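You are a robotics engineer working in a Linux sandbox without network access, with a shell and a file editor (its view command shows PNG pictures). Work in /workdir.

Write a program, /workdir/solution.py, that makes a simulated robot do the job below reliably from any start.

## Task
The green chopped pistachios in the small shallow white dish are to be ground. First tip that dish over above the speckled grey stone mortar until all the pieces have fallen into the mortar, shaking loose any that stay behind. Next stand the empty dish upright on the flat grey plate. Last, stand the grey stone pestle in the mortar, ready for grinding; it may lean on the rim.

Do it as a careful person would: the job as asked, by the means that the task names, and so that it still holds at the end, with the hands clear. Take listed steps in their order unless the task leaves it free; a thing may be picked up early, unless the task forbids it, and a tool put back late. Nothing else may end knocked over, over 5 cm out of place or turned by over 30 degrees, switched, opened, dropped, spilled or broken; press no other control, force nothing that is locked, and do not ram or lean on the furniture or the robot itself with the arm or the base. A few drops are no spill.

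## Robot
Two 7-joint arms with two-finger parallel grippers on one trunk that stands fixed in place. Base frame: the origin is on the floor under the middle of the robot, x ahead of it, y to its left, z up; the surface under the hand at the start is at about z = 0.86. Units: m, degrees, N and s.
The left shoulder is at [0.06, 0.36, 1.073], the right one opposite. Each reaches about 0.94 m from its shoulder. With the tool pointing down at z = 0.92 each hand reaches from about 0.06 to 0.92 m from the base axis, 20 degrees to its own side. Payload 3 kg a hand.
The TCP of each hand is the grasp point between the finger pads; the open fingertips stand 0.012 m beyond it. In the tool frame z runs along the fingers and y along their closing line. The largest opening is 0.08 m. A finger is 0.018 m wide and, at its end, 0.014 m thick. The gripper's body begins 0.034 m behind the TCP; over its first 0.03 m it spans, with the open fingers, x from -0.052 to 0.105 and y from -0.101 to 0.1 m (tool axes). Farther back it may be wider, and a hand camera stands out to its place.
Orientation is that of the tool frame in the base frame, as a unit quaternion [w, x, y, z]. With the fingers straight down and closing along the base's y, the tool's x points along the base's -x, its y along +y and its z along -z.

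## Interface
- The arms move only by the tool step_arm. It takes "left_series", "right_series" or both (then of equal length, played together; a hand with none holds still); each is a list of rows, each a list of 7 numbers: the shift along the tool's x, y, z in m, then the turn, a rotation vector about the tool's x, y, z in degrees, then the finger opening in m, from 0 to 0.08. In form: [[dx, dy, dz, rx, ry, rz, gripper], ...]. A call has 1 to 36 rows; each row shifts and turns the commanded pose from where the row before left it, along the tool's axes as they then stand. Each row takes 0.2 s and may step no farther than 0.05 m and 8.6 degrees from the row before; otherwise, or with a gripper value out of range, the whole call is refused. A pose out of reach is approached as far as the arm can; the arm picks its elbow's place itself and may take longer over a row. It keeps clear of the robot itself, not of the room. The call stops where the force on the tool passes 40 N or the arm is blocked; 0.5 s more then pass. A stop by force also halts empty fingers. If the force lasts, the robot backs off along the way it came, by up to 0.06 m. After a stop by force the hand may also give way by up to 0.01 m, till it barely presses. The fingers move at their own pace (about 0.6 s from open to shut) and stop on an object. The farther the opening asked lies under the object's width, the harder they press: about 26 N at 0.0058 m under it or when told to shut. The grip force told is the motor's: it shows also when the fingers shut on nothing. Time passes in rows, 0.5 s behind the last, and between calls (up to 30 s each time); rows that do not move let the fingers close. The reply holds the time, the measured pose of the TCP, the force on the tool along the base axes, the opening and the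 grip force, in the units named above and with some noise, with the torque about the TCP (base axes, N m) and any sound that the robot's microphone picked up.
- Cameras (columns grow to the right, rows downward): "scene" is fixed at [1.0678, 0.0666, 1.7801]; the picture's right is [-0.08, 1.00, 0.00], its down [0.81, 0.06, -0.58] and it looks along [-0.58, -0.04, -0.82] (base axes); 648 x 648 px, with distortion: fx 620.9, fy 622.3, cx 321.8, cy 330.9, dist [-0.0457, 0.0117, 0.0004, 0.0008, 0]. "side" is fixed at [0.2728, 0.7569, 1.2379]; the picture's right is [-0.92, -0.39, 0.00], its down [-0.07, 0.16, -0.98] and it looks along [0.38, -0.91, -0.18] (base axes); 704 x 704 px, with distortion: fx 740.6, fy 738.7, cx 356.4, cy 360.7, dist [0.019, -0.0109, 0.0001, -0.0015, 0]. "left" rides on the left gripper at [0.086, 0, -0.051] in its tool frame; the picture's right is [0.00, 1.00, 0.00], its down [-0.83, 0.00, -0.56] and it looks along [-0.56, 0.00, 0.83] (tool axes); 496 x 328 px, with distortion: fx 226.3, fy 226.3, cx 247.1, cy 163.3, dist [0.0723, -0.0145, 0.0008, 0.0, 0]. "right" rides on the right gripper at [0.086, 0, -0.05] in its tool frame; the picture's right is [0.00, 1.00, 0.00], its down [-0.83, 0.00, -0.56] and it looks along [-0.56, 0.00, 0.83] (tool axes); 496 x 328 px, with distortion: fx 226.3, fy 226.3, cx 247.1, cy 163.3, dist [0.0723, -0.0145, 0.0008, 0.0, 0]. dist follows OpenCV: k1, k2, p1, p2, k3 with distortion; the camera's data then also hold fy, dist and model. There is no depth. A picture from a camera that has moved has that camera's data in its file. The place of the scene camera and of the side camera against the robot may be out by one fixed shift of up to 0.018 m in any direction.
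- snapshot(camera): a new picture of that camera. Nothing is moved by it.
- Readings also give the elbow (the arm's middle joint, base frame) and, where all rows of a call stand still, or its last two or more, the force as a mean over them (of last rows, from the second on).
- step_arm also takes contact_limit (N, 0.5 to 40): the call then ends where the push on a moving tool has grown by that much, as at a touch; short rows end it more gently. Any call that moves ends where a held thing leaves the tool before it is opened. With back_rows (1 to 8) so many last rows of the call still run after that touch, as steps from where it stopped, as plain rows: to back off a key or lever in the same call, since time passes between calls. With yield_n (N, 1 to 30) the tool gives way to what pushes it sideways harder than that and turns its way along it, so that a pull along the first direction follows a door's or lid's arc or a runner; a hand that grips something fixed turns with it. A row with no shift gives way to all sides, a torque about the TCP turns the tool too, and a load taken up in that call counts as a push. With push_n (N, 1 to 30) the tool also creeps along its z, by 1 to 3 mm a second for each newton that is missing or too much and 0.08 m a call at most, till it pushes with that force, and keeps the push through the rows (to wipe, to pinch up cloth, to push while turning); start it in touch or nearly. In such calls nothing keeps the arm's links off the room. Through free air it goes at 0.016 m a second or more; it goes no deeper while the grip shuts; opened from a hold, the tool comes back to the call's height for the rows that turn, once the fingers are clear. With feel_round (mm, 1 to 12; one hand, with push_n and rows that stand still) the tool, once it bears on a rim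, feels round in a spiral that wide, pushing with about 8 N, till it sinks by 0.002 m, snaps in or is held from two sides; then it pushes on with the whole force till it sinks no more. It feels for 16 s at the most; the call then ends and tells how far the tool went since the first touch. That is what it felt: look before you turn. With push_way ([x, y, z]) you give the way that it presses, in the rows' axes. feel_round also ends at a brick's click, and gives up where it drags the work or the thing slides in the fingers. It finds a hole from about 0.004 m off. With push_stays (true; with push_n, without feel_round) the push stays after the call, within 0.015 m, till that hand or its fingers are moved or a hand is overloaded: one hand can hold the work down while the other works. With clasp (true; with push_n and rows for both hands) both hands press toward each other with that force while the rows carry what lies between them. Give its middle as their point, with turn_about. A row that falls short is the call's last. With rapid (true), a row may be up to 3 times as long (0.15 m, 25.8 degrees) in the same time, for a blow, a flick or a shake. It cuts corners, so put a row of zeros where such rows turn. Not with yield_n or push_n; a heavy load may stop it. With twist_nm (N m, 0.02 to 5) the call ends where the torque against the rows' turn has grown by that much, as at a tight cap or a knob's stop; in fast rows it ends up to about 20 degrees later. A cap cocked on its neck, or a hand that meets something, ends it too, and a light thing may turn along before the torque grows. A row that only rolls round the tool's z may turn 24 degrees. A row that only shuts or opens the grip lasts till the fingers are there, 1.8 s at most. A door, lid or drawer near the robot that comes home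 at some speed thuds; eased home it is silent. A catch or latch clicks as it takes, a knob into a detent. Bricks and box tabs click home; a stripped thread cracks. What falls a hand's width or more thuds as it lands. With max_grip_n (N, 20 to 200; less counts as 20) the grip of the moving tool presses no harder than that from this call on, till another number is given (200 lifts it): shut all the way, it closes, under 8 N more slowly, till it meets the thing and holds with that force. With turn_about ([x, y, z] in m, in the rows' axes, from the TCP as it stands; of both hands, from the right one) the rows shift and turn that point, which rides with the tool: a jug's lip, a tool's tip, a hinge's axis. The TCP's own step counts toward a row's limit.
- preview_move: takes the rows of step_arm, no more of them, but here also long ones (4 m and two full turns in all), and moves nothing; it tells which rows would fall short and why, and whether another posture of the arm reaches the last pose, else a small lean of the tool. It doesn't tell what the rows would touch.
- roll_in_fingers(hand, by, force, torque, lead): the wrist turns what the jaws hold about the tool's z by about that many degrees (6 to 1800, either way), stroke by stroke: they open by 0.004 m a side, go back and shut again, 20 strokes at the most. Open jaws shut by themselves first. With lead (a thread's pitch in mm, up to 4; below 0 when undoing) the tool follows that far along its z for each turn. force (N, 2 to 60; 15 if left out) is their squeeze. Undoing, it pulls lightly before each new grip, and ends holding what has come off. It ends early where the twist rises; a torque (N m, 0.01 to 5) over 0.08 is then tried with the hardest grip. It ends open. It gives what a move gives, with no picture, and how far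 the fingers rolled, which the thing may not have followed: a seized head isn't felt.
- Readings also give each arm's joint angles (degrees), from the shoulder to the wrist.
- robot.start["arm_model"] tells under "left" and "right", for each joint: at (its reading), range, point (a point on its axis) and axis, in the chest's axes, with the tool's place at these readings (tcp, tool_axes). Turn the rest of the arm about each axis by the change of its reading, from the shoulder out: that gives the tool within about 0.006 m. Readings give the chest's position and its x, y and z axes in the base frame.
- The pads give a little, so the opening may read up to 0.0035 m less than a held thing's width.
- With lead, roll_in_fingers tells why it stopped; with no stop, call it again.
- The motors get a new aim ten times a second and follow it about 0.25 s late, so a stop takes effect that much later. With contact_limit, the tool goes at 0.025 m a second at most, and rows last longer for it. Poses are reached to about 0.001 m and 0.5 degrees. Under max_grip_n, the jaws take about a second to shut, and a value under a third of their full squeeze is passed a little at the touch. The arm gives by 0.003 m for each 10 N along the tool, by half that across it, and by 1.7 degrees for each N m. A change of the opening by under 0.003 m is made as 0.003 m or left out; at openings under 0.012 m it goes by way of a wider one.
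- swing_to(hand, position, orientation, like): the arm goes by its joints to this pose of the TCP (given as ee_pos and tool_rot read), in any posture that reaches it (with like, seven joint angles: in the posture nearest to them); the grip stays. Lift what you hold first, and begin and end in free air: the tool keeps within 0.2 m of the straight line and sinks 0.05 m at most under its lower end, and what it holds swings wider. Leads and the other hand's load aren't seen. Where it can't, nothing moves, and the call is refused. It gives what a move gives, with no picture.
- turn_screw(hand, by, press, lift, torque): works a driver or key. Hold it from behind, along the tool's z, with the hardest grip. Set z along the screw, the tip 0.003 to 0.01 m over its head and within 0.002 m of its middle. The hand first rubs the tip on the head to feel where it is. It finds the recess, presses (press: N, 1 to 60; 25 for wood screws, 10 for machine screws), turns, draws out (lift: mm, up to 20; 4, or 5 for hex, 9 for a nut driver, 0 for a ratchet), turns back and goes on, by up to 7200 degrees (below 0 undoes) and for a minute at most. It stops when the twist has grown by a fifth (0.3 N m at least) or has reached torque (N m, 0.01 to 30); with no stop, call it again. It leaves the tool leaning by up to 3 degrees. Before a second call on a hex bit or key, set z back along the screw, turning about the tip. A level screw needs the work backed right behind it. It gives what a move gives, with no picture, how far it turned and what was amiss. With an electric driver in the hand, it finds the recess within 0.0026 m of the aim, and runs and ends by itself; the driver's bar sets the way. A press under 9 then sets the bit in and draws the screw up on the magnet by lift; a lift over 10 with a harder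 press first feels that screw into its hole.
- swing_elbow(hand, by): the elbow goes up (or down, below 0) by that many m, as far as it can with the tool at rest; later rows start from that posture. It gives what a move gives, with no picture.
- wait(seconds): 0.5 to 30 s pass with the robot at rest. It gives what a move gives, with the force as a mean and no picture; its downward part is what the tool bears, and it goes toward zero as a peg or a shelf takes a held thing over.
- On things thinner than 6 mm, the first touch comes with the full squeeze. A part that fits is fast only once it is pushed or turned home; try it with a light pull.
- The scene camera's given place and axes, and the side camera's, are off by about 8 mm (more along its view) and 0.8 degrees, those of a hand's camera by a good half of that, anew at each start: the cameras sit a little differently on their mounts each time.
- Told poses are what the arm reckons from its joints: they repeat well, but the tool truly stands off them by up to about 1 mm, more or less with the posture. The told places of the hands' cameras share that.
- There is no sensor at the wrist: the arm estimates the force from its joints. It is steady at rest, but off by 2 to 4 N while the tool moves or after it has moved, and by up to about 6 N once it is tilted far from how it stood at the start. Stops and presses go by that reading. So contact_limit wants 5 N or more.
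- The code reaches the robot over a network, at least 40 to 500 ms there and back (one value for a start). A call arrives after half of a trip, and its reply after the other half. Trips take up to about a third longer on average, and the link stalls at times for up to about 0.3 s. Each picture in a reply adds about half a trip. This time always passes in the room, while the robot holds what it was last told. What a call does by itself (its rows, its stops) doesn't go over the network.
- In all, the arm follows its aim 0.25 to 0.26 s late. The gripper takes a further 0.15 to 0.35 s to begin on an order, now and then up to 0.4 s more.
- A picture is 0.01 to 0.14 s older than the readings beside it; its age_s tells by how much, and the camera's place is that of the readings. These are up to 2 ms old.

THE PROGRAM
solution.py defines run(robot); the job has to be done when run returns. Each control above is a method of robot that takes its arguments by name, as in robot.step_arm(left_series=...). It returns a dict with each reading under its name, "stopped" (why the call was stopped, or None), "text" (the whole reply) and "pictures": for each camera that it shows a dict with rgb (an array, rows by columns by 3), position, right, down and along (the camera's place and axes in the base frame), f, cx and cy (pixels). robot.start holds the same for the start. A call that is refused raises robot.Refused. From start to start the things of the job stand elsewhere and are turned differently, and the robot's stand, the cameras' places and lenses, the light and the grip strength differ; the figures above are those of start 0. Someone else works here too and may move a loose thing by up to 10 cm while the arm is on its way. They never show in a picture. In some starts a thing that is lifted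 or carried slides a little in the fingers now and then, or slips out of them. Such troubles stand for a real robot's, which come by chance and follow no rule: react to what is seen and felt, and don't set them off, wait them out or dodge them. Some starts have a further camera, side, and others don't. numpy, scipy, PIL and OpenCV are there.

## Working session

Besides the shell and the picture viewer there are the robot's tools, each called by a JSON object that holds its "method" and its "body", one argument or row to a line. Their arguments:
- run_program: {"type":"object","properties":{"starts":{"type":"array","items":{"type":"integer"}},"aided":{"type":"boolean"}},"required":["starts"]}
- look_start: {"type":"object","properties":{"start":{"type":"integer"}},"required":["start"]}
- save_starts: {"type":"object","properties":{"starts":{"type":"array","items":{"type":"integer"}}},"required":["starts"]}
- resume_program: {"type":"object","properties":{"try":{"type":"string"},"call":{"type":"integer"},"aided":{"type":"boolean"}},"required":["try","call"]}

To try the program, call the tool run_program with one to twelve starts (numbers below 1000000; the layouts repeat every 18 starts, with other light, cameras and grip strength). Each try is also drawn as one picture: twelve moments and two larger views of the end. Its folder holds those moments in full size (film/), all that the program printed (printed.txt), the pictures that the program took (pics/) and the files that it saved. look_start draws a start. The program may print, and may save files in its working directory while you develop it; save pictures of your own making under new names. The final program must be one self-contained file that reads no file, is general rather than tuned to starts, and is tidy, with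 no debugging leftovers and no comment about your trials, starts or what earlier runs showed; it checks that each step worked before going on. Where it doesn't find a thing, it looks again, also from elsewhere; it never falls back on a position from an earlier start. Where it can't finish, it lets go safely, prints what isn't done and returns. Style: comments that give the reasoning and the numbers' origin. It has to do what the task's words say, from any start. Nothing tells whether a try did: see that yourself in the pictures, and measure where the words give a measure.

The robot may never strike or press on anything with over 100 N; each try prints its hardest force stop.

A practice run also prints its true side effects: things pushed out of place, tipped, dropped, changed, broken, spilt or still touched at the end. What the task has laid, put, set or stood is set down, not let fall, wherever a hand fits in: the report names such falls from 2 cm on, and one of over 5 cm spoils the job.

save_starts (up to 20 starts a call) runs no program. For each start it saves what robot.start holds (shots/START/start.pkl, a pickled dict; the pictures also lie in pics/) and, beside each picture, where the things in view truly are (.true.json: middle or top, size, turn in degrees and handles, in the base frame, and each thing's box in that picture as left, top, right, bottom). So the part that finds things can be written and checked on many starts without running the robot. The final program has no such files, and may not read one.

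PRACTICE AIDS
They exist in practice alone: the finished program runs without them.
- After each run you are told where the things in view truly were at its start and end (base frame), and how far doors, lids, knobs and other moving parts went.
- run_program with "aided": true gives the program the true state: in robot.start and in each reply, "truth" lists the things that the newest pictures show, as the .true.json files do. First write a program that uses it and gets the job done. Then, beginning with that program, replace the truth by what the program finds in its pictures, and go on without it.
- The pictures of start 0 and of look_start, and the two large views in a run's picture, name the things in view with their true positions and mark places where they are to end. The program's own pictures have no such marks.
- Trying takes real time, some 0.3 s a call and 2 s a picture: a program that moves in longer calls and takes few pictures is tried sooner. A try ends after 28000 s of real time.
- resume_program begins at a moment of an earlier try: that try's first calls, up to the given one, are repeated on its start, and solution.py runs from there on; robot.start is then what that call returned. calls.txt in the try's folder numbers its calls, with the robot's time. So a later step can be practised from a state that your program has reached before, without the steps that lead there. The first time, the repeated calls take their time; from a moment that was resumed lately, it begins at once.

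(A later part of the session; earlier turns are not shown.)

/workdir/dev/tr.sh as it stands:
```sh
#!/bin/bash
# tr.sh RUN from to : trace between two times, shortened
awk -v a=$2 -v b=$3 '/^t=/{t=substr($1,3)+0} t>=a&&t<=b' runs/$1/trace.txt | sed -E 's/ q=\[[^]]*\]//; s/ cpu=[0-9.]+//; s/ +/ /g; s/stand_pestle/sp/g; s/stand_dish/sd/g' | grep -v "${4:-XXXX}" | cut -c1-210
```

{"method": "run_program", "body": {
  "starts": [126,130,131,133,134,135,139,140,142,143,83,118],
  "aided": true
}}

```text
start 126: the program ran to its end; ended at 146 s after 78 calls; force stops 0; side effects: none; picture: runs/055_start126/film.png
truly, at the start (base frame, m): dish of chopped pistachios middle [0.782, 0.055, 0.875], turned 9.0 degrees; mortar middle [0.546, 0.083, 0.905], turned 17.0 degrees; side plate middle [0.545, -0.225, 0.87], turned 159.0 degrees; pestle middle [0.776, 0.217, 0.879], turned 166.0 degrees; mortar top [0.546, 0.083, 0.884], turned 17.0 degrees
truly, at the end (base frame, m): dish of chopped pistachios middle [0.545, -0.222, 0.881], turned -19.0 degrees; mortar middle [0.546, 0.083, 0.905], turned 17.0 degrees; side plate middle [0.545, -0.225, 0.87], turned 159.0 degrees; pestle middle [0.58, 0.073, 0.956], turned 165.0 degrees; mortar top [0.546, 0.083, 0.884], turned 17.0 degrees
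truly, parts that move: utensil drawer slides from 0 (shut) to 340 (open) mm: 0 at the start, 0 to 0 on the way, 0 at the end; kitchen scale tare button slides from 0 (shut) to 2 (open) mm: -0 at the start, -0 to -0 on the way, -0 at the end
t=82.6 the pestle is no longer where it was.
t=139.7 The job is done.
pestle lean 22 radial 35

start 130: the program ran to its end; ended at 719 s after 439 calls; force stops 3, the hardest at 40 N; side effects: none; picture: runs/055_start130/film.png
truly, at the start (base frame, m): dish of chopped pistachios middle [0.667, 0.215, 0.875], turned -106.0 degrees; mortar middle [0.666, -0.002, 0.905], turned -156.0 degrees; side plate middle [0.569, -0.244, 0.87], turned 74.0 degrees; pestle middle [0.834, 0.261, 0.879], turned 39.0 degrees; mortar top [0.666, -0.002, 0.884], turned -156.0 degrees
truly, at the end (base frame, m): dish of chopped pistachios middle [0.569, -0.247, 0.881], turned 53.0 degrees; mortar middle [0.666, -0.002, 0.905], turned -156.0 degrees; side plate middle [0.569, -0.244, 0.87], turned 74.0 degrees; pestle middle [0.63, -0.015, 0.955], turned 22.0 degrees; mortar top [0.666, -0.002, 0.884], turned -156.0 degrees
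truly, parts that move: kitchen scale tare button slides from 0 (shut) to 2 (open) mm: -0 at the start, -0 to -0 on the way, -0 at the end; utensil drawer slides from 0 (shut) to 340 (open) mm: 0 at the start, 0 to 0 on the way, 0 at the end
t=23.4 the left arm stopped: stopped in row 4 (left hand): the held thing left the tool.
t=43.9 the dish has shifted in the fingers.
t=99.0 the left arm stopped: it fell short.
t=117.3 the left arm stopped: stopped in row 10 (left hand): the held thing left the tool.
t=124.3 the left arm stopped: stopped in row 7 (left hand): the force on the tool passed its limit at 40 N (the readings are from after the stop).
t=135.7 the left arm stopped: it fell short.
t=171.2 the left arm stopped: stopped in row 7 (left hand): the force on the tool passed its limit at 40 N (the readings are from after the stop).
t=417.7 the left arm stopped: stopped in row 7 (left hand): the force on the tool passed its limit at 40 N (the readings are from after the stop).
t=486.6 the pestle is no longer where it was.
t=659.8 the left arm stopped: stopped in row 18 (left hand): the held thing left the tool.
t=716.2 Not done: some pistachios lie on the table.
pinches 9 litter 15.9
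pestle lean 24 radial 38

start 131: the program ran to its end; ended at 135 s after 101 calls; force stops 0; side effects: none; picture: runs/055_start131/film.png
truly, at the start (base frame, m): dish of chopped pistachios middle [0.818, 0.208, 0.875], turned 172.0 degrees; mortar middle [0.606, 0.013, 0.905], turned -178.0 degrees; side plate middle [0.544, -0.257, 0.87], turned -168.0 degrees; pestle middle [0.749, 0.064, 0.879], turned -74.0 degrees; mortar top [0.606, 0.013, 0.884], turned -178.0 degrees; mixing bowl middle [0.9, -0.35, 0.919], turned -90.0 degrees
truly, at the end (base frame, m): dish of chopped pistachios middle [0.546, -0.256, 0.881], turned 112.0 degrees; mortar middle [0.606, 0.013, 0.905], turned -178.0 degrees; side plate middle [0.544, -0.257, 0.87], turned -168.0 degrees; pestle middle [0.616, -0.026, 0.954], turned 105.0 degrees; mortar top [0.606, 0.013, 0.884], turned -178.0 degrees; mixing bowl middle [0.9, -0.35, 0.919], turned -90.0 degrees
truly, parts that move: kitchen scale tare button slides from 0 (shut) to 2 (open) mm: -0 at the start, -0 to -0 on the way, -0 at the end; utensil drawer slides from 0 (shut) to 340 (open) mm: 0 at the start, 0 to 0 on the way, 0 at the end
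t=68.5 the left arm stopped: stopped in row 13 (left hand): the held thing left the tool.
t=86.8 the left arm stopped: stopped in row 7 (left hand): the held thing left the tool.
t=133.3 The job is done.
pestle lean 27 radial 40

start 133: the program ran to its end; ended at 116 s after 83 calls; force stops 0; side effects: none; picture: runs/055_start133/film.png
truly, at the start (base frame, m): dish of chopped pistachios middle [0.764, 0.158, 0.875], turned 7.0 degrees; mortar middle [0.6, 0.083, 0.905], turned 178.0 degrees; side plate middle [0.593, -0.269, 0.87], turned 72.0 degrees; pestle middle [0.859, 0.324, 0.879], turned 24.0 degrees; mortar top [0.6, 0.083, 0.884], turned 178.0 degrees
truly, at the end (base frame, m): dish of chopped pistachios middle [0.594, -0.266, 0.881], turned 22.0 degrees; mortar middle [0.6, 0.083, 0.905], turned 178.0 degrees; side plate middle [0.593, -0.269, 0.87], turned 72.0 degrees; pestle middle [0.638, 0.094, 0.953], turned -166.0 degrees; mortar top [0.6, 0.083, 0.884], turned 178.0 degrees
truly, parts that move: kitchen scale tare button slides from 0 (shut) to 2 (open) mm: -0 at the start, -0 to -0 on the way, -0 at the end; utensil drawer slides from 0 (shut) to 340 (open) mm: 0 at the start, 0 to 0 on the way, 0 at the end
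t=114.4 The job is done.
pestle lean 29 radial 40

start 134: the program ran to its end; ended at 142 s after 93 calls; force stops 0; side effects: none; picture: runs/055_start134/film.png
truly, at the start (base frame, m): dish of chopped pistachios middle [0.727, 0.062, 0.875], turned 16.0 degrees; mortar middle [0.565, -0.019, 0.905], turned 82.0 degrees; side plate middle [0.558, -0.267, 0.87], turned -122.0 degrees; pestle middle [0.583, 0.19, 0.879], turned -17.0 degrees; mortar top [0.565, -0.019, 0.884], turned 82.0 degrees
truly, at the end (base frame, m): dish of chopped pistachios middle [0.558, -0.265, 0.881], turned -3.0 degrees; mortar middle [0.565, -0.019, 0.905], turned 82.0 degrees; side plate middle [0.558, -0.267, 0.87], turned -122.0 degrees; pestle middle [0.547, 0.011, 0.956], turned -59.0 degrees; mortar top [0.565, -0.019, 0.884], turned 82.0 degrees
truly, parts that move: utensil drawer slides from 0 (shut) to 340 (open) mm: 0 at the start, 0 to 0 on the way, 0 at the end; kitchen scale tare button slides from 0 (shut) to 2 (open) mm: -0 at the start, -0 to -0 on the way, -0 at the end
t=65.1 the pestle is no longer where it was.
t=139.0 The job is done.
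pestle lean 22 radial 35

start 135: the program ran to its end; ended at 257 s after 158 calls; force stops 0; side effects: none; picture: runs/055_start135/film.png
truly, at the start (base frame, m): dish of chopped pistachios middle [0.818, 0.084, 0.875], turned 0.0 degrees; mortar middle [0.536, 0.036, 0.905], turned 77.0 degrees; side plate middle [0.575, -0.351, 0.87], turned 24.0 degrees; pestle middle [0.551, 0.351, 0.879], turned 52.0 degrees; mortar top [0.536, 0.036, 0.884], turned 77.0 degrees
truly, at the end (base frame, m): dish of chopped pistachios middle [0.574, -0.353, 0.881], turned -119.0 degrees; mortar middle [0.536, 0.036, 0.905], turned 77.0 degrees; side plate middle [0.575, -0.351, 0.87], turned 24.0 degrees; pestle middle [0.528, 0.001, 0.956], turned 78.0 degrees; mortar top [0.536, 0.036, 0.884], turned 77.0 degrees
truly, parts that move: utensil drawer slides from 0 (shut) to 340 (open) mm: 0 at the start, 0 to 0 on the way, 0 at the end; kitchen scale tare button slides from 0 (shut) to 2 (open) mm: -0 at the start, -0 to -0 on the way, -0 at the end
t=72.4 the pestle is no longer where it was.
t=148.0 the left arm stopped: stopped in row 34 (left hand): the held thing left the tool.
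t=180.9 the left arm stopped: stopped in row 29 (left hand): the held thing left the tool.
t=253.7 The job is done.
pestle lean 22 radial 36

start 139: the program ran to its end; ended at 130 s after 85 calls; force stops 0; side effects: none; picture: runs/055_start139/film.png
truly, at the start (base frame, m): dish of chopped pistachios middle [0.801, 0.288, 0.875], turned 100.0 degrees; mortar middle [0.671, 0.025, 0.905], turned -119.0 degrees; side plate middle [0.63, -0.246, 0.87], turned 18.0 degrees; pestle middle [0.603, 0.384, 0.879], turned 120.0 degrees; mortar top [0.671, 0.025, 0.884], turned -119.0 degrees
truly, at the end (base frame, m): dish of chopped pistachios middle [0.627, -0.244, 0.881], turned 25.0 degrees; mortar middle [0.671, 0.025, 0.905], turned -119.0 degrees; side plate middle [0.63, -0.246, 0.87], turned 18.0 degrees; pestle middle [0.647, -0.001, 0.956], turned 46.0 degrees; mortar top [0.671, 0.025, 0.884], turned -119.0 degrees
truly, parts that move: kitchen scale tare button slides from 0 (shut) to 2 (open) mm: -0 at the start, -0 to -0 on the way, -0 at the end; utensil drawer slides from 0 (shut) to 340 (open) mm: 0 at the start, 0 to 0 on the way, 0 at the end
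t=127.8 The job is done.
pestle lean 22 radial 35

start 140: the program ran to its end; ended at 98 s after 66 calls; force stops 0; side effects: none; picture: runs/055_start140/film.png
truly, at the start (base frame, m): dish of chopped pistachios middle [0.709, 0.114, 0.875], turned -4.0 degrees; mortar middle [0.558, 0.146, 0.905], turned -168.0 degrees; side plate middle [0.537, -0.203, 0.87], turned 105.0 degrees; pestle middle [0.661, 0.326, 0.879], turned -13.0 degrees; mortar top [0.558, 0.146, 0.884], turned -168.0 degrees
truly, at the end (base frame, m): dish of chopped pistachios middle [0.536, -0.201, 0.881], turned -170.0 degrees; mortar middle [0.558, 0.146, 0.905], turned -168.0 degrees; side plate middle [0.537, -0.203, 0.87], turned 105.0 degrees; pestle middle [0.597, 0.135, 0.955], turned 164.0 degrees; mortar top [0.558, 0.146, 0.884], turned -168.0 degrees
truly, parts that move: utensil drawer slides from 0 (shut) to 340 (open) mm: 0 at the start, 0 to 0 on the way, 0 at the end; kitchen scale tare button slides from 0 (shut) to 2 (open) mm: -0 at the start, -0 to -0 on the way, -0 at the end
t=95.7 The job is done.
pestle lean 24 radial 41

start 142: the program ran to its end; ended at 324 s after 200 calls; force stops 0; side effects: pistachio dish is still touched; something was spilt; picture: runs/055_start142/film.png
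truly, at the start (base frame, m): dish of chopped pistachios middle [0.769, 0.018, 0.875], turned -91.0 degrees; mortar middle [0.608, 0.159, 0.905], turned -170.0 degrees; side plate middle [0.482, -0.375, 0.87], turned 76.0 degrees; pestle middle [0.722, 0.216, 0.879], turned 95.0 degrees; mortar top [0.608, 0.159, 0.884], turned -170.0 degrees; mixing bowl middle [0.85, -0.35, 0.919], turned -90.0 degrees; pinch bowl middle [0.813, -0.161, 0.881], turned -90.0 degrees
truly, at the end (base frame, m): dish of chopped pistachios middle [0.611, -0.257, 1.24], turned 176.0 degrees; mortar middle [0.608, 0.159, 0.905], turned -170.0 degrees; side plate middle [0.482, -0.375, 0.87], turned 76.0 degrees; pestle middle [0.722, 0.216, 0.879], turned 95.0 degrees; pinch bowl middle [0.813, -0.161, 0.881], turned -90.0 degrees; mixing bowl middle [0.85, -0.35, 0.919], turned -90.0 degrees
truly, parts that move: utensil drawer slides from 0 (shut) to 340 (open) mm: 0 at the start, 0 to 0 on the way, 0 at the end; kitchen scale tare button slides from 0 (shut) to 2 (open) mm: -0 at the start, -0 to -0 on the way, -0 at the end
t=60.8 the left arm stopped: stopped in row 5 (left hand): the held thing left the tool.
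t=103.4 the dish has shifted in the fingers.
t=205.3 the right arm stopped: it fell short.
t=216.6 the dish does not show where it was.
t=258.6 the right arm stopped: stopped in row 7 (right hand): the held thing left the tool.
t=310.4 Giving up: the dish cannot be found.
t=323.6 Not done: the dish is not empty; some pistachios lie on the table; the dish is not on the plate; the pestle does not stand in the mortar.
pinches 1 litter 189.3
pestle lean 116 radial 127

start 143: the program ran to its end; ended at 140 s after 82 calls; force stops 0; side effects: none; picture: runs/055_start143/film.png
truly, at the start (base frame, m): dish of chopped pistachios middle [0.781, 0.105, 0.875], turned 132.0 degrees; mortar middle [0.605, 0.083, 0.905], turned -164.0 degrees; side plate middle [0.547, -0.174, 0.87], turned 100.0 degrees; pestle middle [0.784, 0.28, 0.879], turned 158.0 degrees; mortar top [0.605, 0.083, 0.884], turned -164.0 degrees
truly, at the end (base frame, m): dish of chopped pistachios middle [0.547, -0.173, 0.881], turned -83.0 degrees; mortar middle [0.605, 0.083, 0.905], turned -164.0 degrees; side plate middle [0.547, -0.174, 0.87], turned 100.0 degrees; pestle middle [0.631, 0.108, 0.957], turned -134.0 degrees; mortar top [0.605, 0.083, 0.884], turned -164.0 degrees
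truly, parts that move: utensil drawer slides from 0 (shut) to 340 (open) mm: 0 at the start, 0 to 0 on the way, 0 at the end; kitchen scale tare button slides from 0 (shut) to 2 (open) mm: -0 at the start, -0 to -0 on the way, -0 at the end
t=136.0 The job is done.
pestle lean 19 radial 36

start 83: the program ran to its end; ended at 158 s after 117 calls; force stops 0; side effects: none; picture: runs/055_start83/film.png
truly, at the start (base frame, m): dish of chopped pistachios middle [0.861, 0.221, 0.875], turned -135.0 degrees; mortar middle [0.686, 0.021, 0.905], turned 170.0 degrees; side plate middle [0.611, -0.3, 0.87], turned 88.0 degrees; pestle middle [0.692, 0.172, 0.879], turned 168.0 degrees; mortar top [0.686, 0.021, 0.884], turned 170.0 degrees; pinch bowl middle [0.863, -0.161, 0.881], turned -90.0 degrees
truly, at the end (base frame, m): dish of chopped pistachios middle [0.605, -0.301, 0.881], turned 126.0 degrees; mortar middle [0.686, 0.021, 0.905], turned 170.0 degrees; side plate middle [0.611, -0.3, 0.87], turned 88.0 degrees; pestle middle [0.722, 0.021, 0.957], turned -179.0 degrees; mortar top [0.686, 0.021, 0.884], turned 170.0 degrees; pinch bowl middle [0.863, -0.161, 0.881], turned -90.0 degrees
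truly, parts that move: kitchen scale tare button slides from 0 (shut) to 2 (open) mm: -0 at the start, -0 to -0 on the way, -0 at the end; utensil drawer slides from 0 (shut) to 340 (open) mm: 0 at the start, 0 to 0 on the way, 0 at the end
t=107.8 the left arm stopped: stopped in row 5 (left hand): the held thing left the tool.
t=156.9 The job is done.
pestle lean 19 radial 36

start 118: the program ran to its end; ended at 185 s after 131 calls; force stops 0; side effects: none; picture: runs/055_start118/film.png
truly, at the start (base frame, m): dish of chopped pistachios middle [0.922, 0.275, 0.875], turned -134.0 degrees; mortar middle [0.543, -0.009, 0.905], turned 126.0 degrees; side plate middle [0.572, -0.285, 0.87], turned -156.0 degrees; pestle middle [0.694, 0.042, 0.879], turned 91.0 degrees; mortar top [0.543, -0.009, 0.884], turned 126.0 degrees
truly, at the end (base frame, m): dish of chopped pistachios middle [0.572, -0.282, 0.881], turned -107.0 degrees; mortar middle [0.543, -0.009, 0.905], turned 126.0 degrees; side plate middle [0.572, -0.285, 0.87], turned -156.0 degrees; pestle middle [0.562, -0.039, 0.956], turned 120.0 degrees; mortar top [0.543, -0.009, 0.884], turned 126.0 degrees
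truly, parts that move: kitchen scale tare button slides from 0 (shut) to 2 (open) mm: -0 at the start, -0 to -0 on the way, -0 at the end; utensil drawer slides from 0 (shut) to 340 (open) mm: 0 at the start, 0 to 0 on the way, 0 at the end
t=119.0 the left arm stopped: stopped in row 28 (left hand): the held thing left the tool.
t=134.9 the left arm stopped: stopped in row 11 (left hand): the held thing left the tool.
t=182.7 The job is done.
pestle lean 22 radial 36
```

```bash
cd /workdir; dev/tr.sh 055_start142 55 330 "held dish\|grip<take.*G=0\.\|release\|better" | cut -c1-175 | grep -v "take<pour n=[15] " | head -75
```

```text
t=60.8 l set_out<carry<pour n=7 p=[0.599, 0.0403, 1.023] w=0.0013 G=0.2 F=[-0.8, -0.3, -0.3] held err=[ 31.9 129.6 133.6] tilt=1 stopped in row 5 (left hand): the held thing l
Trying again: the left arm stopped: stopped in row 5 (left hand): the held thing left the tool; the commanded pose is now the measured one.
t=61.8 l grip<recover n=1 p=[0.599, 0.0401, 1.0232] w=0.0 G=26.2 F=[-1.2, -0.4, -1.3] held err=[ 31.9 129.4 134.8] tilt=1 
 find dish #11 left q=1.60 err=[0.9 0.7 0. ] p=[ 0.596 -0.059 0.89 ]
t=67.2 l set_out<take<slide<slide<pour n=6 p=[0.5176, -0.0597, 1.0188] w=0.0 G=26.2 F=[0.3, 1.7, -0.5] 
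 find dish #13 left q=1.25 err=[ 3.2 -0.8 0. ] p=[ 0.598 -0.06 0.89 ]
t=71.2 l take<slide<slide<pour n=5 p=[0.5459, -0.0616, 0.9276] w=0.0181 G=0.1 F=[-1.2, -0.2, -0.2] 
 find dish #14 left q=1.59 err=[1.2 2.2 0. ] p=[ 0.596 -0.057 0.89 ]
t=72.8 l take<slide<slide<pour n=1 p=[0.5443, -0.0553, 0.9271] w=0.0181 G=0.0 F=[-0.4, -1.2, 0.0] 
t=75.3 l take<slide<slide<pour n=7 p=[0.5555, -0.057, 0.8897] w=0.0181 G=0.0 F=[-1.1, 1.3, 1.1] 
t=77.6 l grip<take<slide<slide<pour n=1 p=[0.5556, -0.0571, 0.8899] w=0.0042 G=20.6 F=[0.0, 1.7, 1.4] 
t=80.5 l take<slide<slide<pour n=10 p=[0.6159, -0.0569, 0.8901] w=0.0042 G=20.8 F=[-0.3, 0.7, 0.2] held err=[0.7 0.2 0.8] tilt=1 
slide dish gain 3: cost 5.7 -> 0.2 [ 0.6 -0.06] -> [ 0.66 -0.06]
 find dish #15 left q=1.35 err=[ 3.2 -0.9 0. ] p=[ 0.658 -0.058 0.89 ]
no slide dish: cost 0.2
t=90.7 l set_out<take<pour n=6 p=[0.6038, -0.1134, 1.0191] w=0.0183 G=0.0 F=[-0.2, 1.9, -1.0] 
 find dish #17 left q=1.41 err=[2.5 0.6 0. ] p=[ 0.657 -0.056 0.89 ]
 find dish #18 left q=1.68 err=[0.2 1.3 0. ] p=[ 0.655 -0.056 0.89 ]
t=98.4 l take<pour n=7 p=[0.6264, -0.0844, 0.8892] w=0.0183 G=0.1 F=[-1.0, 1.1, 1.6] 
Trying again: the dish has shifted in the fingers.
t=105.7 l set_out<let_go<recover n=1 p=[0.6248, -0.0866, 0.929] w=0.0038 G=19.9 F=[0.8, 0.1, -2.9] held err=[ 0.7 2.1 -1.1] tilt=2 
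t=107.8 l let_go<recover n=5 p=[0.625, -0.0871, 0.8987] w=0.004 G=20.2 F=[0.4, 1.0, 0.5] held err=[ 1. 1.5 -1.3] tilt=2 
 find dish #20 left q=1.53 err=[2.7 0.1 0. ] p=[ 0.656 -0.057 0.89 ]
no slide dish: cost 0.2
 find dish #22 left q=1.54 err=[2.2 0.3 0. ] p=[ 0.655 -0.057 0.89 ]
 find dish #23 left q=1.66 err=[0.2 0.8 0. ] p=[ 0.653 -0.056 0.89 ]
t=124.4 l take<pour n=7 p=[0.6234, -0.0848, 0.8893] w=0.0178 G=0.0 F=[-0.8, 0.3, -0.1] 
t=133.2 l set_out<carry<pour n=8 p=[0.5737, 0.1215, 1.0149] w=0.0038 G=20.1 F=[-1.1, 0.7, -1.8] held err=[-0.6 1.3 1.2] tilt=0 
 find mortar #25 left q=1.19 err=[0.5 1.3 0. ] p=[0.609 0.16 0.86 ]
t=141.5 l pour n=29 p=[0.6405, 0.1918, 1.0848] w=0.0038 G=19.7 F=[-0.4, -2.7, -4.1] held err=[-1. 1.2 -0.9] tilt=127 
 pieces #26 0.00
t=144.7 l pour n=8 p=[0.585, 0.1321, 1.0515] w=0.0034 G=19.1 F=[-0.5, -1.0, -2.5] held err=[-1.4 4.9 -0. ] tilt=69 
t=149.6 l set_out<carry<let_go<gather n=14 p=[0.707, -0.0557, 0.9031] w=0.0034 G=18.5 F=[-0.4, -1.3, -1.0] held err=[-1.6 4. 1.9] tilt=2 
t=151.7 l lower<let_go<gather n=6 p=[0.7082, -0.0539, 0.8902] w=0.0034 G=18.8 F=[-1.0, 1.3, 1.9] held err=[-1.4 4.8 1. ] tilt=2 stopped in row 6 (left hand): the force on the 
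 find dish #27 left q=1.62 err=[ 1.7 -0.2 0. ] p=[ 0.744 -0.033 0.89 ]
t=162.6 l stand_by<set_out<pinch_up<pinch_up<gather n=9 p=[0.6174, 0.2921, 1.2259] w=0.0183 G=0.1 F=[-0.8, 1.0, 0.8] 
t=167.7 r set_out<pinch_up<pinch_up<gather n=19 p=[0.6036, -0.0016, 1.0095] w=0.0178 G=0.0 F=[-0.5, 0.0, 1.1] 
t=170.3 r grip<pinch_up<pinch_up<gather n=1 p=[0.6036, -0.0029, 1.0087] w=0.0695 G=0.1 F=[-0.5, -0.1, 0.5] 
t=172.6 r pinch_up<pinch_up<gather n=7 p=[0.6048, -0.0057, 0.8821] w=0.0695 G=0.1 F=[0.0, -0.9, -0.4] 
t=174.1 r pinch_up<pinch_up<gather n=3 p=[0.6052, -0.0059, 0.8738] w=0.0695 G=0.0 F=[0.2, -1.4, -0.8] 
t=178.3 r grip<pinch_up<pinch_up<gather n=1 p=[0.6053, -0.006, 0.874] w=0.0084 G=0.1 F=[0.1, -1.4, -0.8] 
t=182.2 r pinch_up<pinch_up<gather n=10 p=[0.605, -0.0055, 1.0093] w=0.0101 G=0.0 F=[-0.5, -0.9, 0.8] 
t=185.0 r set_out<pinch_up<pinch_up<gather n=4 p=[0.7443, -0.0333, 1.0249] w=0.0034 G=0.1 F=[0.0, -0.7, 0.2] 
 find dish #30 right q=2.52 err=[0.7 1. 0. ] p=[ 0.743 -0.032 0.89 ]
t=188.1 r pinch_up<pinch_up<gather n=7 p=[0.7434, -0.0327, 0.8909] w=0.0034 G=0.1 F=[0.0, 0.0, -1.0] 
t=189.5 r grip<pinch_up<pinch_up<gather n=1 p=[0.743, -0.0329, 0.8907] w=0.0185 G=0.1 F=[0.0, -0.5, -1.1] 
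t=191.8 r pinch_up<pinch_up<gather n=7 p=[0.7437, -0.0332, 1.0237] w=0.0185 G=0.0 F=[0.3, 0.2, -0.8] 
pinch 0 at [ 0.605 -0.005] litter 164.4 -> 195.4 hoped 190.2
t=194.1 r set_out<pinch_up<pinch_up<gather n=5 p=[0.6045, 0.0153, 1.0085] w=0.0185 G=0.1 F=[-1.0, 0.1, -0.3] 
t=196.0 r grip<pinch_up<pinch_up<gather n=1 p=[0.6054, 0.015, 1.0082] w=0.0706 G=0.1 F=[-1.1, -0.7, -0.7] 
t=198.3 r pinch_up<pinch_up<gather n=7 p=[0.6054, 0.0153, 0.8818] w=0.0706 G=0.5 F=[-0.5, -2.4, 1.4] 
t=199.8 r pinch_up<pinch_up<gather n=3 p=[0.6061, 0.0171, 0.8801] w=0.0703 G=0.0 F=[-2.1, -1.4, 10.9] 
t=202.9 r grip<pinch_up<pinch_up<gather n=1 p=[0.6086, 0.0172, 0.8823] w=0.0191 G=16.3 F=[5.9, 0.7, 15.6] 
t=205.3 r pinch_up<pinch_up<gather n=8 p=[0.605, 0.0149, 0.9991] w=0.0095 G=19.3 F=[0.2, -0.1, -1.0] 
pinch [0.605 0.015] the right arm stopped: it fell short
Trying again: the right arm stopped: it fell short.
no slide dish: cost 1.7
t=211.2 r stand_by<set_out<take<pour n=19 p=[0.2978, -0.7005, 1.2714] w=0.0095 G=19.4 F=[-0.7, -0.6, -1.5] 
t=214.8 l set_out<take<pour n=8 p=[0.7423, 0.0467, 1.02] w=0.0183 G=0.1 F=[-0.3, -0.6, -1.1] 
 find dish #31 left q=0.00 err=[ 524.7 569.8 -375. ] p=[ 0.814 -0.165 0.89 ]
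Trying again: the dish does not show where it was.
 find dish #32 left q=0.00 err=[ 524.7 570. -375. ] p=[ 0.814 -0.165 0.89 ]
 find dish #33 right q=0.00 err=[ 539.2 595.3 -375. ] p=[ 0.828 -0.14 0.89 ]
t=224.0 r set_out<locate n=15 p=[0.6616, -0.174, 1.1368] w=0.0092 G=18.0 F=[0.2, -0.6, -0.3] 
 find dish #34 right q=0.00 err=[ 139.2 33.8 -238. ] p=[ 0.83 -0.16 0.89]
t=227.1 l set_out<locate n=5 p=[0.6029, 0.0496, 1.1337] w=0.0183 G=0.0 F=[-1.1, 1.1, -0.7] 
 find dish #35 left q=0.00 err=[ 137.5 34.3 -239. ] p=[ 0.828 -0.16 0.89 ]
t=231.6 l set_out<locate n=8 p=[0.7428, 0.1305, 1.1346] w=0.0183 G=0.1 F=[0.1, -0.2, 0.2] 
 find dish #36 left q=0.00 err=[ 134.2 24.5 -239. ] p=[ 0.825 -0.169 0.89 ]
t=236.2 l set_out<locate n=9 p=[0.5704, 0.4625, 1.1337] w=0.0183 G=0.1 F=[-1.3, -0.8, -0.5] 
 find dish #37 left q=0.41 err=[ -95.5 538.3 -239. ] p=[0.596 0.344 0.89 ]
t=240.2 r set_out<locate n=9 p=[0.407, 0.1009, 1.1358] w=0.0092 G=18.0 F=[0.0, -0.5, -2.5] 
 find dish #38 right q=0.50 err=[ 202.8 -20.5 -237. ] p=[0.608 0.045 0.89 ]
t=244.6 r set_out<locate n=8 p=[0.487, -0.24, 1.1346] w=0.0044 G=19.7 F=[-0.8, -0.9, -1.2] 
 find dish #39 right q=0.74 err=[ 96.8 220. -231. ] p=[ 0.614 -0.037 0.89 ]
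```

View /workdir/runs/055_start142/film.png

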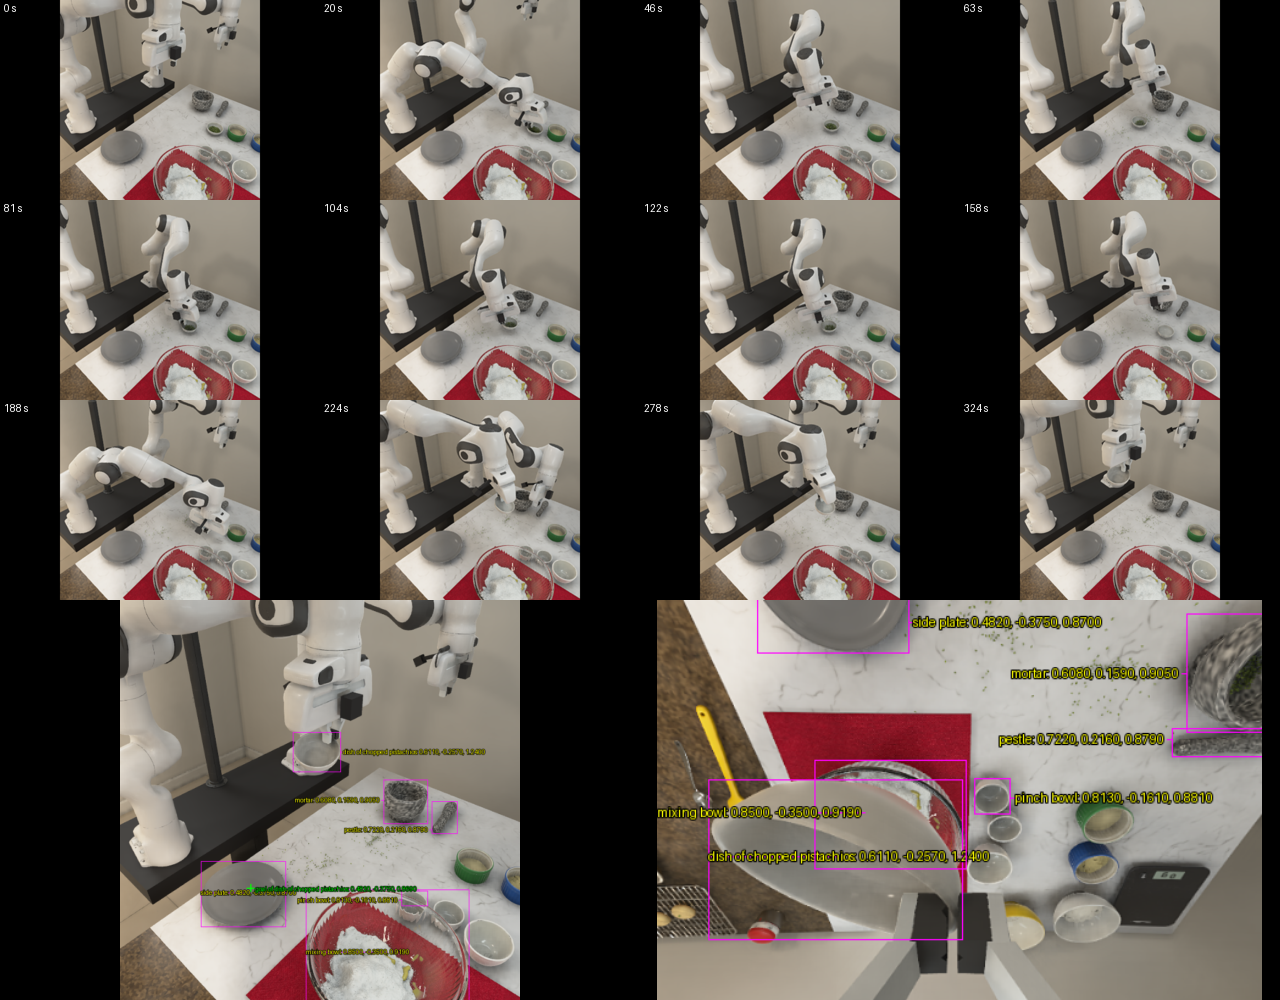

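```bash
cd /workdir; dev/tr.sh 055_start130 60 175 "held dish\|release\|better" | cut -c1-165 | grep -v "take<pour n=[15] " | head -64; grep "^pinch " runs/055_start130/trace.txt | cut -c1-120
```

```text
t=62.4 l take<pour n=7 p=[0.7007, 0.1976, 0.8886] w=0.0179 G=0.1 F=[-1.8, 0.3, 1.2] 
t=68.8 l set_out<carry<pour n=9 p=[0.6488, -0.0538, 1.0168] w=0.0042 G=21.2 F=[1.0, 0.8, 1.6] held err=[-1.3 1.5 -1.7] tilt=0 
 find mortar #15 left q=1.60 err=[0. 1. 0.] p=[ 0.666 -0.001 0.86 ]
t=76.1 l pour n=29 p=[0.6796, 0.0451, 1.0841] w=0.0027 G=20.7 F=[1.9, -0.6, -5.0] held err=[-0.3 -2.6 -1. ] tilt=128 
 pieces #16 0.00
t=79.1 l pour n=8 p=[0.6587, -0.0359, 1.0535] w=0.0027 G=20.7 F=[1.7, 0.1, -2.5] held err=[-0.3 0.8 -1.4] tilt=70 
t=83.0 l set_out<carry<let_go<gather n=14 p=[0.5458, 0.0921, 0.9075] w=0.0027 G=21.0 F=[-0.5, 1.1, 0.5] held err=[-0.4 1.1 -0. ] tilt=1 
t=85.3 l lower<let_go<gather n=7 p=[0.5449, 0.0943, 0.8904] w=0.0027 G=21.0 F=[0.5, 1.7, 3.5] held err=[-0.4 0.4 -0.9] tilt=2 stopped in row 7 (left hand): the force
 find dish #17 left q=2.20 err=[-0.9 0.4 0. ] p=[0.564 0.13 0.89 ]
t=95.3 l set_out<pinch_up<pinch_up<gather n=16 p=[0.7704, 0.3407, 1.0082] w=0.0177 G=0.0 F=[0.1, 0.9, 3.2] 
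t=96.9 l grip<pinch_up<pinch_up<gather n=1 p=[0.7704, 0.3406, 1.0075] w=0.0697 G=0.0 F=[0.4, 0.6, 2.1] 
t=99.0 l pinch_up<pinch_up<gather n=7 p=[0.7767, 0.3371, 0.9048] w=0.0701 G=0.7 F=[-1.0, -1.8, 35.2] 
pinch [0.77 0.34] the left arm stopped: it fell short
Trying again: the left arm stopped: it fell short.
t=100.2 l grip<recover n=1 p=[0.775, 0.3358, 0.9041] w=0.0794 G=0.1 F=[-5.0, -3.4, 36.5] 
t=102.1 l recover n=6 p=[0.7701, 0.3403, 0.9963] w=0.08 G=0.0 F=[1.2, 0.0, 0.7] 
t=107.8 l set_out<pinch_up<pinch_up<gather n=23 p=[0.8105, 0.3448, 1.0067] w=0.08 G=0.1 F=[-0.7, 2.3, 3.8] 
t=109.2 l grip<pinch_up<pinch_up<gather n=1 p=[0.8104, 0.3449, 1.006] w=0.0699 G=0.0 F=[0.0, 2.3, 3.7] 
t=111.3 l pinch_up<pinch_up<gather n=7 p=[0.8101, 0.3779, 0.8835] w=0.0699 G=0.0 F=[-0.8, 0.6, 1.7] 
t=112.7 l pinch_up<pinch_up<gather n=3 p=[0.8106, 0.3796, 0.8758] w=0.0699 G=0.1 F=[-0.3, -0.2, 1.4] 
t=114.6 l grip<pinch_up<pinch_up<gather n=1 p=[0.8099, 0.3804, 0.876] w=0.0314 G=20.5 F=[0.0, 0.0, 0.7] 
t=117.3 l pinch_up<pinch_up<gather n=10 p=[0.81, 0.3456, 1.007] w=0.0034 G=0.1 F=[0.9, 1.1, 3.6] stopped in row 10 (left hand): the held thing left the tool; the com
pinch [0.81 0.38] the left arm stopped: stopped in row 10 (left hand): the held thing left the tool; the commanded pose is now the measured one
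Trying again: the left arm stopped: stopped in row 10 (left hand): the held thing left the tool; the commanded pose is now the measured one.
t=119.9 l set_out<pinch_up<pinch_up<gather n=7 p=[0.7902, 0.3151, 1.0083] w=0.0034 G=0.0 F=[-1.3, 1.4, 2.2] 
t=121.6 l grip<pinch_up<pinch_up<gather n=1 p=[0.7901, 0.3154, 1.0081] w=0.0695 G=0.1 F=[-1.5, 1.0, 2.1] 
t=124.3 l pinch_up<pinch_up<gather n=7 p=[0.7981, 0.3133, 0.9076] w=0.0693 G=0.1 F=[-0.9, -0.2, 6.8] stopped in row 7 (left hand): the force on the tool passed its l
pinch [0.79 0.315] the left arm stopped: stopped in row 7 (left hand): the force on the tool passed its limit at 40 N (the readings are from after the stop); the com
Trying again: the left arm stopped: stopped in row 7 (left hand): the force on the tool passed its limit at 40 N (the readings are from after the stop); the commande
t=126.0 l grip<recover n=1 p=[0.7978, 0.3133, 0.9075] w=0.08 G=0.0 F=[-0.2, 1.3, 2.5] 
t=128.0 l recover n=6 p=[0.7914, 0.3116, 1.0186] w=0.08 G=0.1 F=[-0.7, 0.8, -0.5] 
t=132.4 l set_out<pinch_up<pinch_up<gather n=17 p=[0.7706, 0.339, 1.0084] w=0.08 G=0.1 F=[-1.2, 0.8, 1.6] 
t=133.6 l grip<pinch_up<pinch_up<gather n=1 p=[0.7707, 0.3391, 1.0085] w=0.0699 G=0.1 F=[-1.0, 0.5, 1.6] 
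t=135.7 l pinch_up<pinch_up<gather n=7 p=[0.7769, 0.3392, 0.9064] w=0.0707 G=1.3 F=[-0.6, 1.6, 36.8] 
pinch [0.77 0.34] the left arm stopped: it fell short
Trying again: the left arm stopped: it fell short.
t=136.9 l grip<recover n=1 p=[0.7771, 0.3387, 0.9059] w=0.08 G=0.9 F=[-0.3, 1.1, 37.1] 
t=138.8 l recover n=6 p=[0.7704, 0.3395, 0.9943] w=0.0796 G=0.1 F=[0.6, 1.2, 0.8] 
t=144.8 l set_out<pinch_up<pinch_up<gather n=24 p=[0.8102, 0.3447, 1.0066] w=0.0796 G=0.1 F=[0.0, 1.1, 2.3] 
t=146.2 l grip<pinch_up<pinch_up<gather n=1 p=[0.8101, 0.3452, 1.0063] w=0.0695 G=0.0 F=[-0.3, 0.9, 2.6] 
t=148.3 l pinch_up<pinch_up<gather n=7 p=[0.8103, 0.3786, 0.8846] w=0.0695 G=0.2 F=[0.3, 0.0, 1.4] 
t=149.9 l pinch_up<pinch_up<gather n=4 p=[0.8099, 0.3792, 0.8752] w=0.0695 G=0.0 F=[-0.2, -0.5, 1.3] 
t=151.6 l grip<pinch_up<pinch_up<gather n=1 p=[0.81, 0.3793, 0.8752] w=0.0036 G=0.1 F=[-0.3, -0.4, 1.0] 
t=154.4 l pinch_up<pinch_up<gather n=10 p=[0.8109, 0.3441, 1.0053] w=0.0036 G=0.0 F=[0.6, 1.1, 1.4] 
t=158.1 l set_out<pinch_up<pinch_up<gather n=8 p=[0.5654, 0.1305, 1.0245] w=0.0036 G=0.1 F=[-0.1, 0.6, 3.1] 
 find dish #20 left q=2.02 err=[-0.6 0.9 0. ] p=[0.564 0.131 0.89 ]
t=160.8 l pinch_up<pinch_up<gather n=7 p=[0.5648, 0.1308, 0.8898] w=0.0036 G=0.1 F=[-0.1, 1.6, 0.2] 
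t=162.9 l grip<pinch_up<pinch_up<gather n=1 p=[0.564, 0.1301, 0.8894] w=0.0177 G=0.0 F=[0.0, 1.6, 0.5] 
t=165.1 l pinch_up<pinch_up<gather n=7 p=[0.564, 0.1294, 1.0246] w=0.0177 G=0.0 F=[0.0, 1.2, 1.4] 
pinch 0 at [0.81 0.38] litter 19.6 -> 14.5 hoped 12.2
t=167.6 l set_out<pinch_up<pinch_up<gather n=7 p=[0.7901, 0.314, 1.0088] w=0.0177 G=0.0 F=[1.4, 1.7, 0.9] 
t=169.1 l grip<pinch_up<pinch_up<gather n=1 p=[0.7899, 0.3142, 1.0072] w=0.0699 G=0.0 F=[1.7, 2.5, -0.4] 
t=171.2 l pinch_up<pinch_up<gather n=7 p=[0.7904, 0.3136, 0.91] w=0.0697 G=0.0 F=[-1.2, 0.3, 5.2] stopped in row 7 (left hand): the force on the tool passed its limi
pinch [0.79 0.315] the left arm stopped: stopped in row 7 (left hand): the force on the tool passed its limit at 40 N (the readings are from after the stop); the com
Trying again: the left arm stopped: stopped in row 7 (left hand): the force on the tool passed its limit at 40 N (the readings are from after the stop); the commande
t=172.9 l grip<recover n=1 p=[0.7904, 0.3139, 0.9101] w=0.0796 G=0.1 F=[-0.7, 0.7, 3.1] 
t=174.9 l recover n=6 p=[0.7906, 0.314, 1.0199] w=0.0798 G=0.1 F=[0.6, 1.7, 1.9] 
no slide dish: cost 0.9
pinch [0.77 0.34] the left arm stopped: it fell short
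pinch [0.81 0.38] the left arm stopped: stopped in row 10 (left hand): the held thing left the tool; the commanded pose 
pinch [0.79  0.315] the left arm stopped: stopped in row 7 (left hand): the force on the tool passed its limit at 40 N (
pinch [0.77 0.34] the left arm stopped: it fell short
pinch 0 at [0.81 0.38] litter 19.6 -> 14.5 hoped 12.2
pinch [0.79  0.315] the left arm stopped: stopped in row 7 (left hand): the force on the tool passed its limit at 40 N (
pinch [1.015 0.225] there is no way for the hand to its next place
pinch 1 at [0.915 0.37 ] litter 14.5 -> 13.5 hoped 9.2
pinch 2 at [0.75  0.345] litter 13.5 -> 17.3 hoped 13.5
pinch 3 at [0.75 0.34] litter 17.3 -> 16.2 hoped 12.8
pinch 4 at [0.77  0.295] litter 16.2 -> 18.0 hoped 14.9
pinch 5 at [0.805 0.365] litter 18.0 -> 10.8 hoped 7.5
pinch 6 at [0.78  0.395] litter 10.8 -> 12.8 hoped 9.3
pinch 7 at [0.885 0.39 ] litter 12.8 -> 10.3 hoped 7.1
pinch 8 at [0.86  0.395] litter 10.3 -> 10.2 hoped 6.2
pinch [0.85 0.32] the left arm stopped: stopped in row 7 (left hand): the force on the tool passed its limit at 40 N (th
pinch [0.8 0.3] there is no way for the hand to its next place
pinch [0.73 0.38] there is no way for the hand to its next place
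pinch [0.77 0.31] there is no way for the hand to its next place
pinch [0.81 0.32] there is no way for the hand to its next place
pinch [0.93  0.245] there is no way for the hand to its next place
pinch [0.885 0.285] there is no way for the hand to its next place
pinch [0.9  0.37] there is no way for the hand to its next place
pinch [0.84 0.36] there is no way for the hand to its next place
pinch [0.84  0.255] there is no way for the hand to its next place
pinch [0.81  0.375] there is no way for the hand to its next place
```

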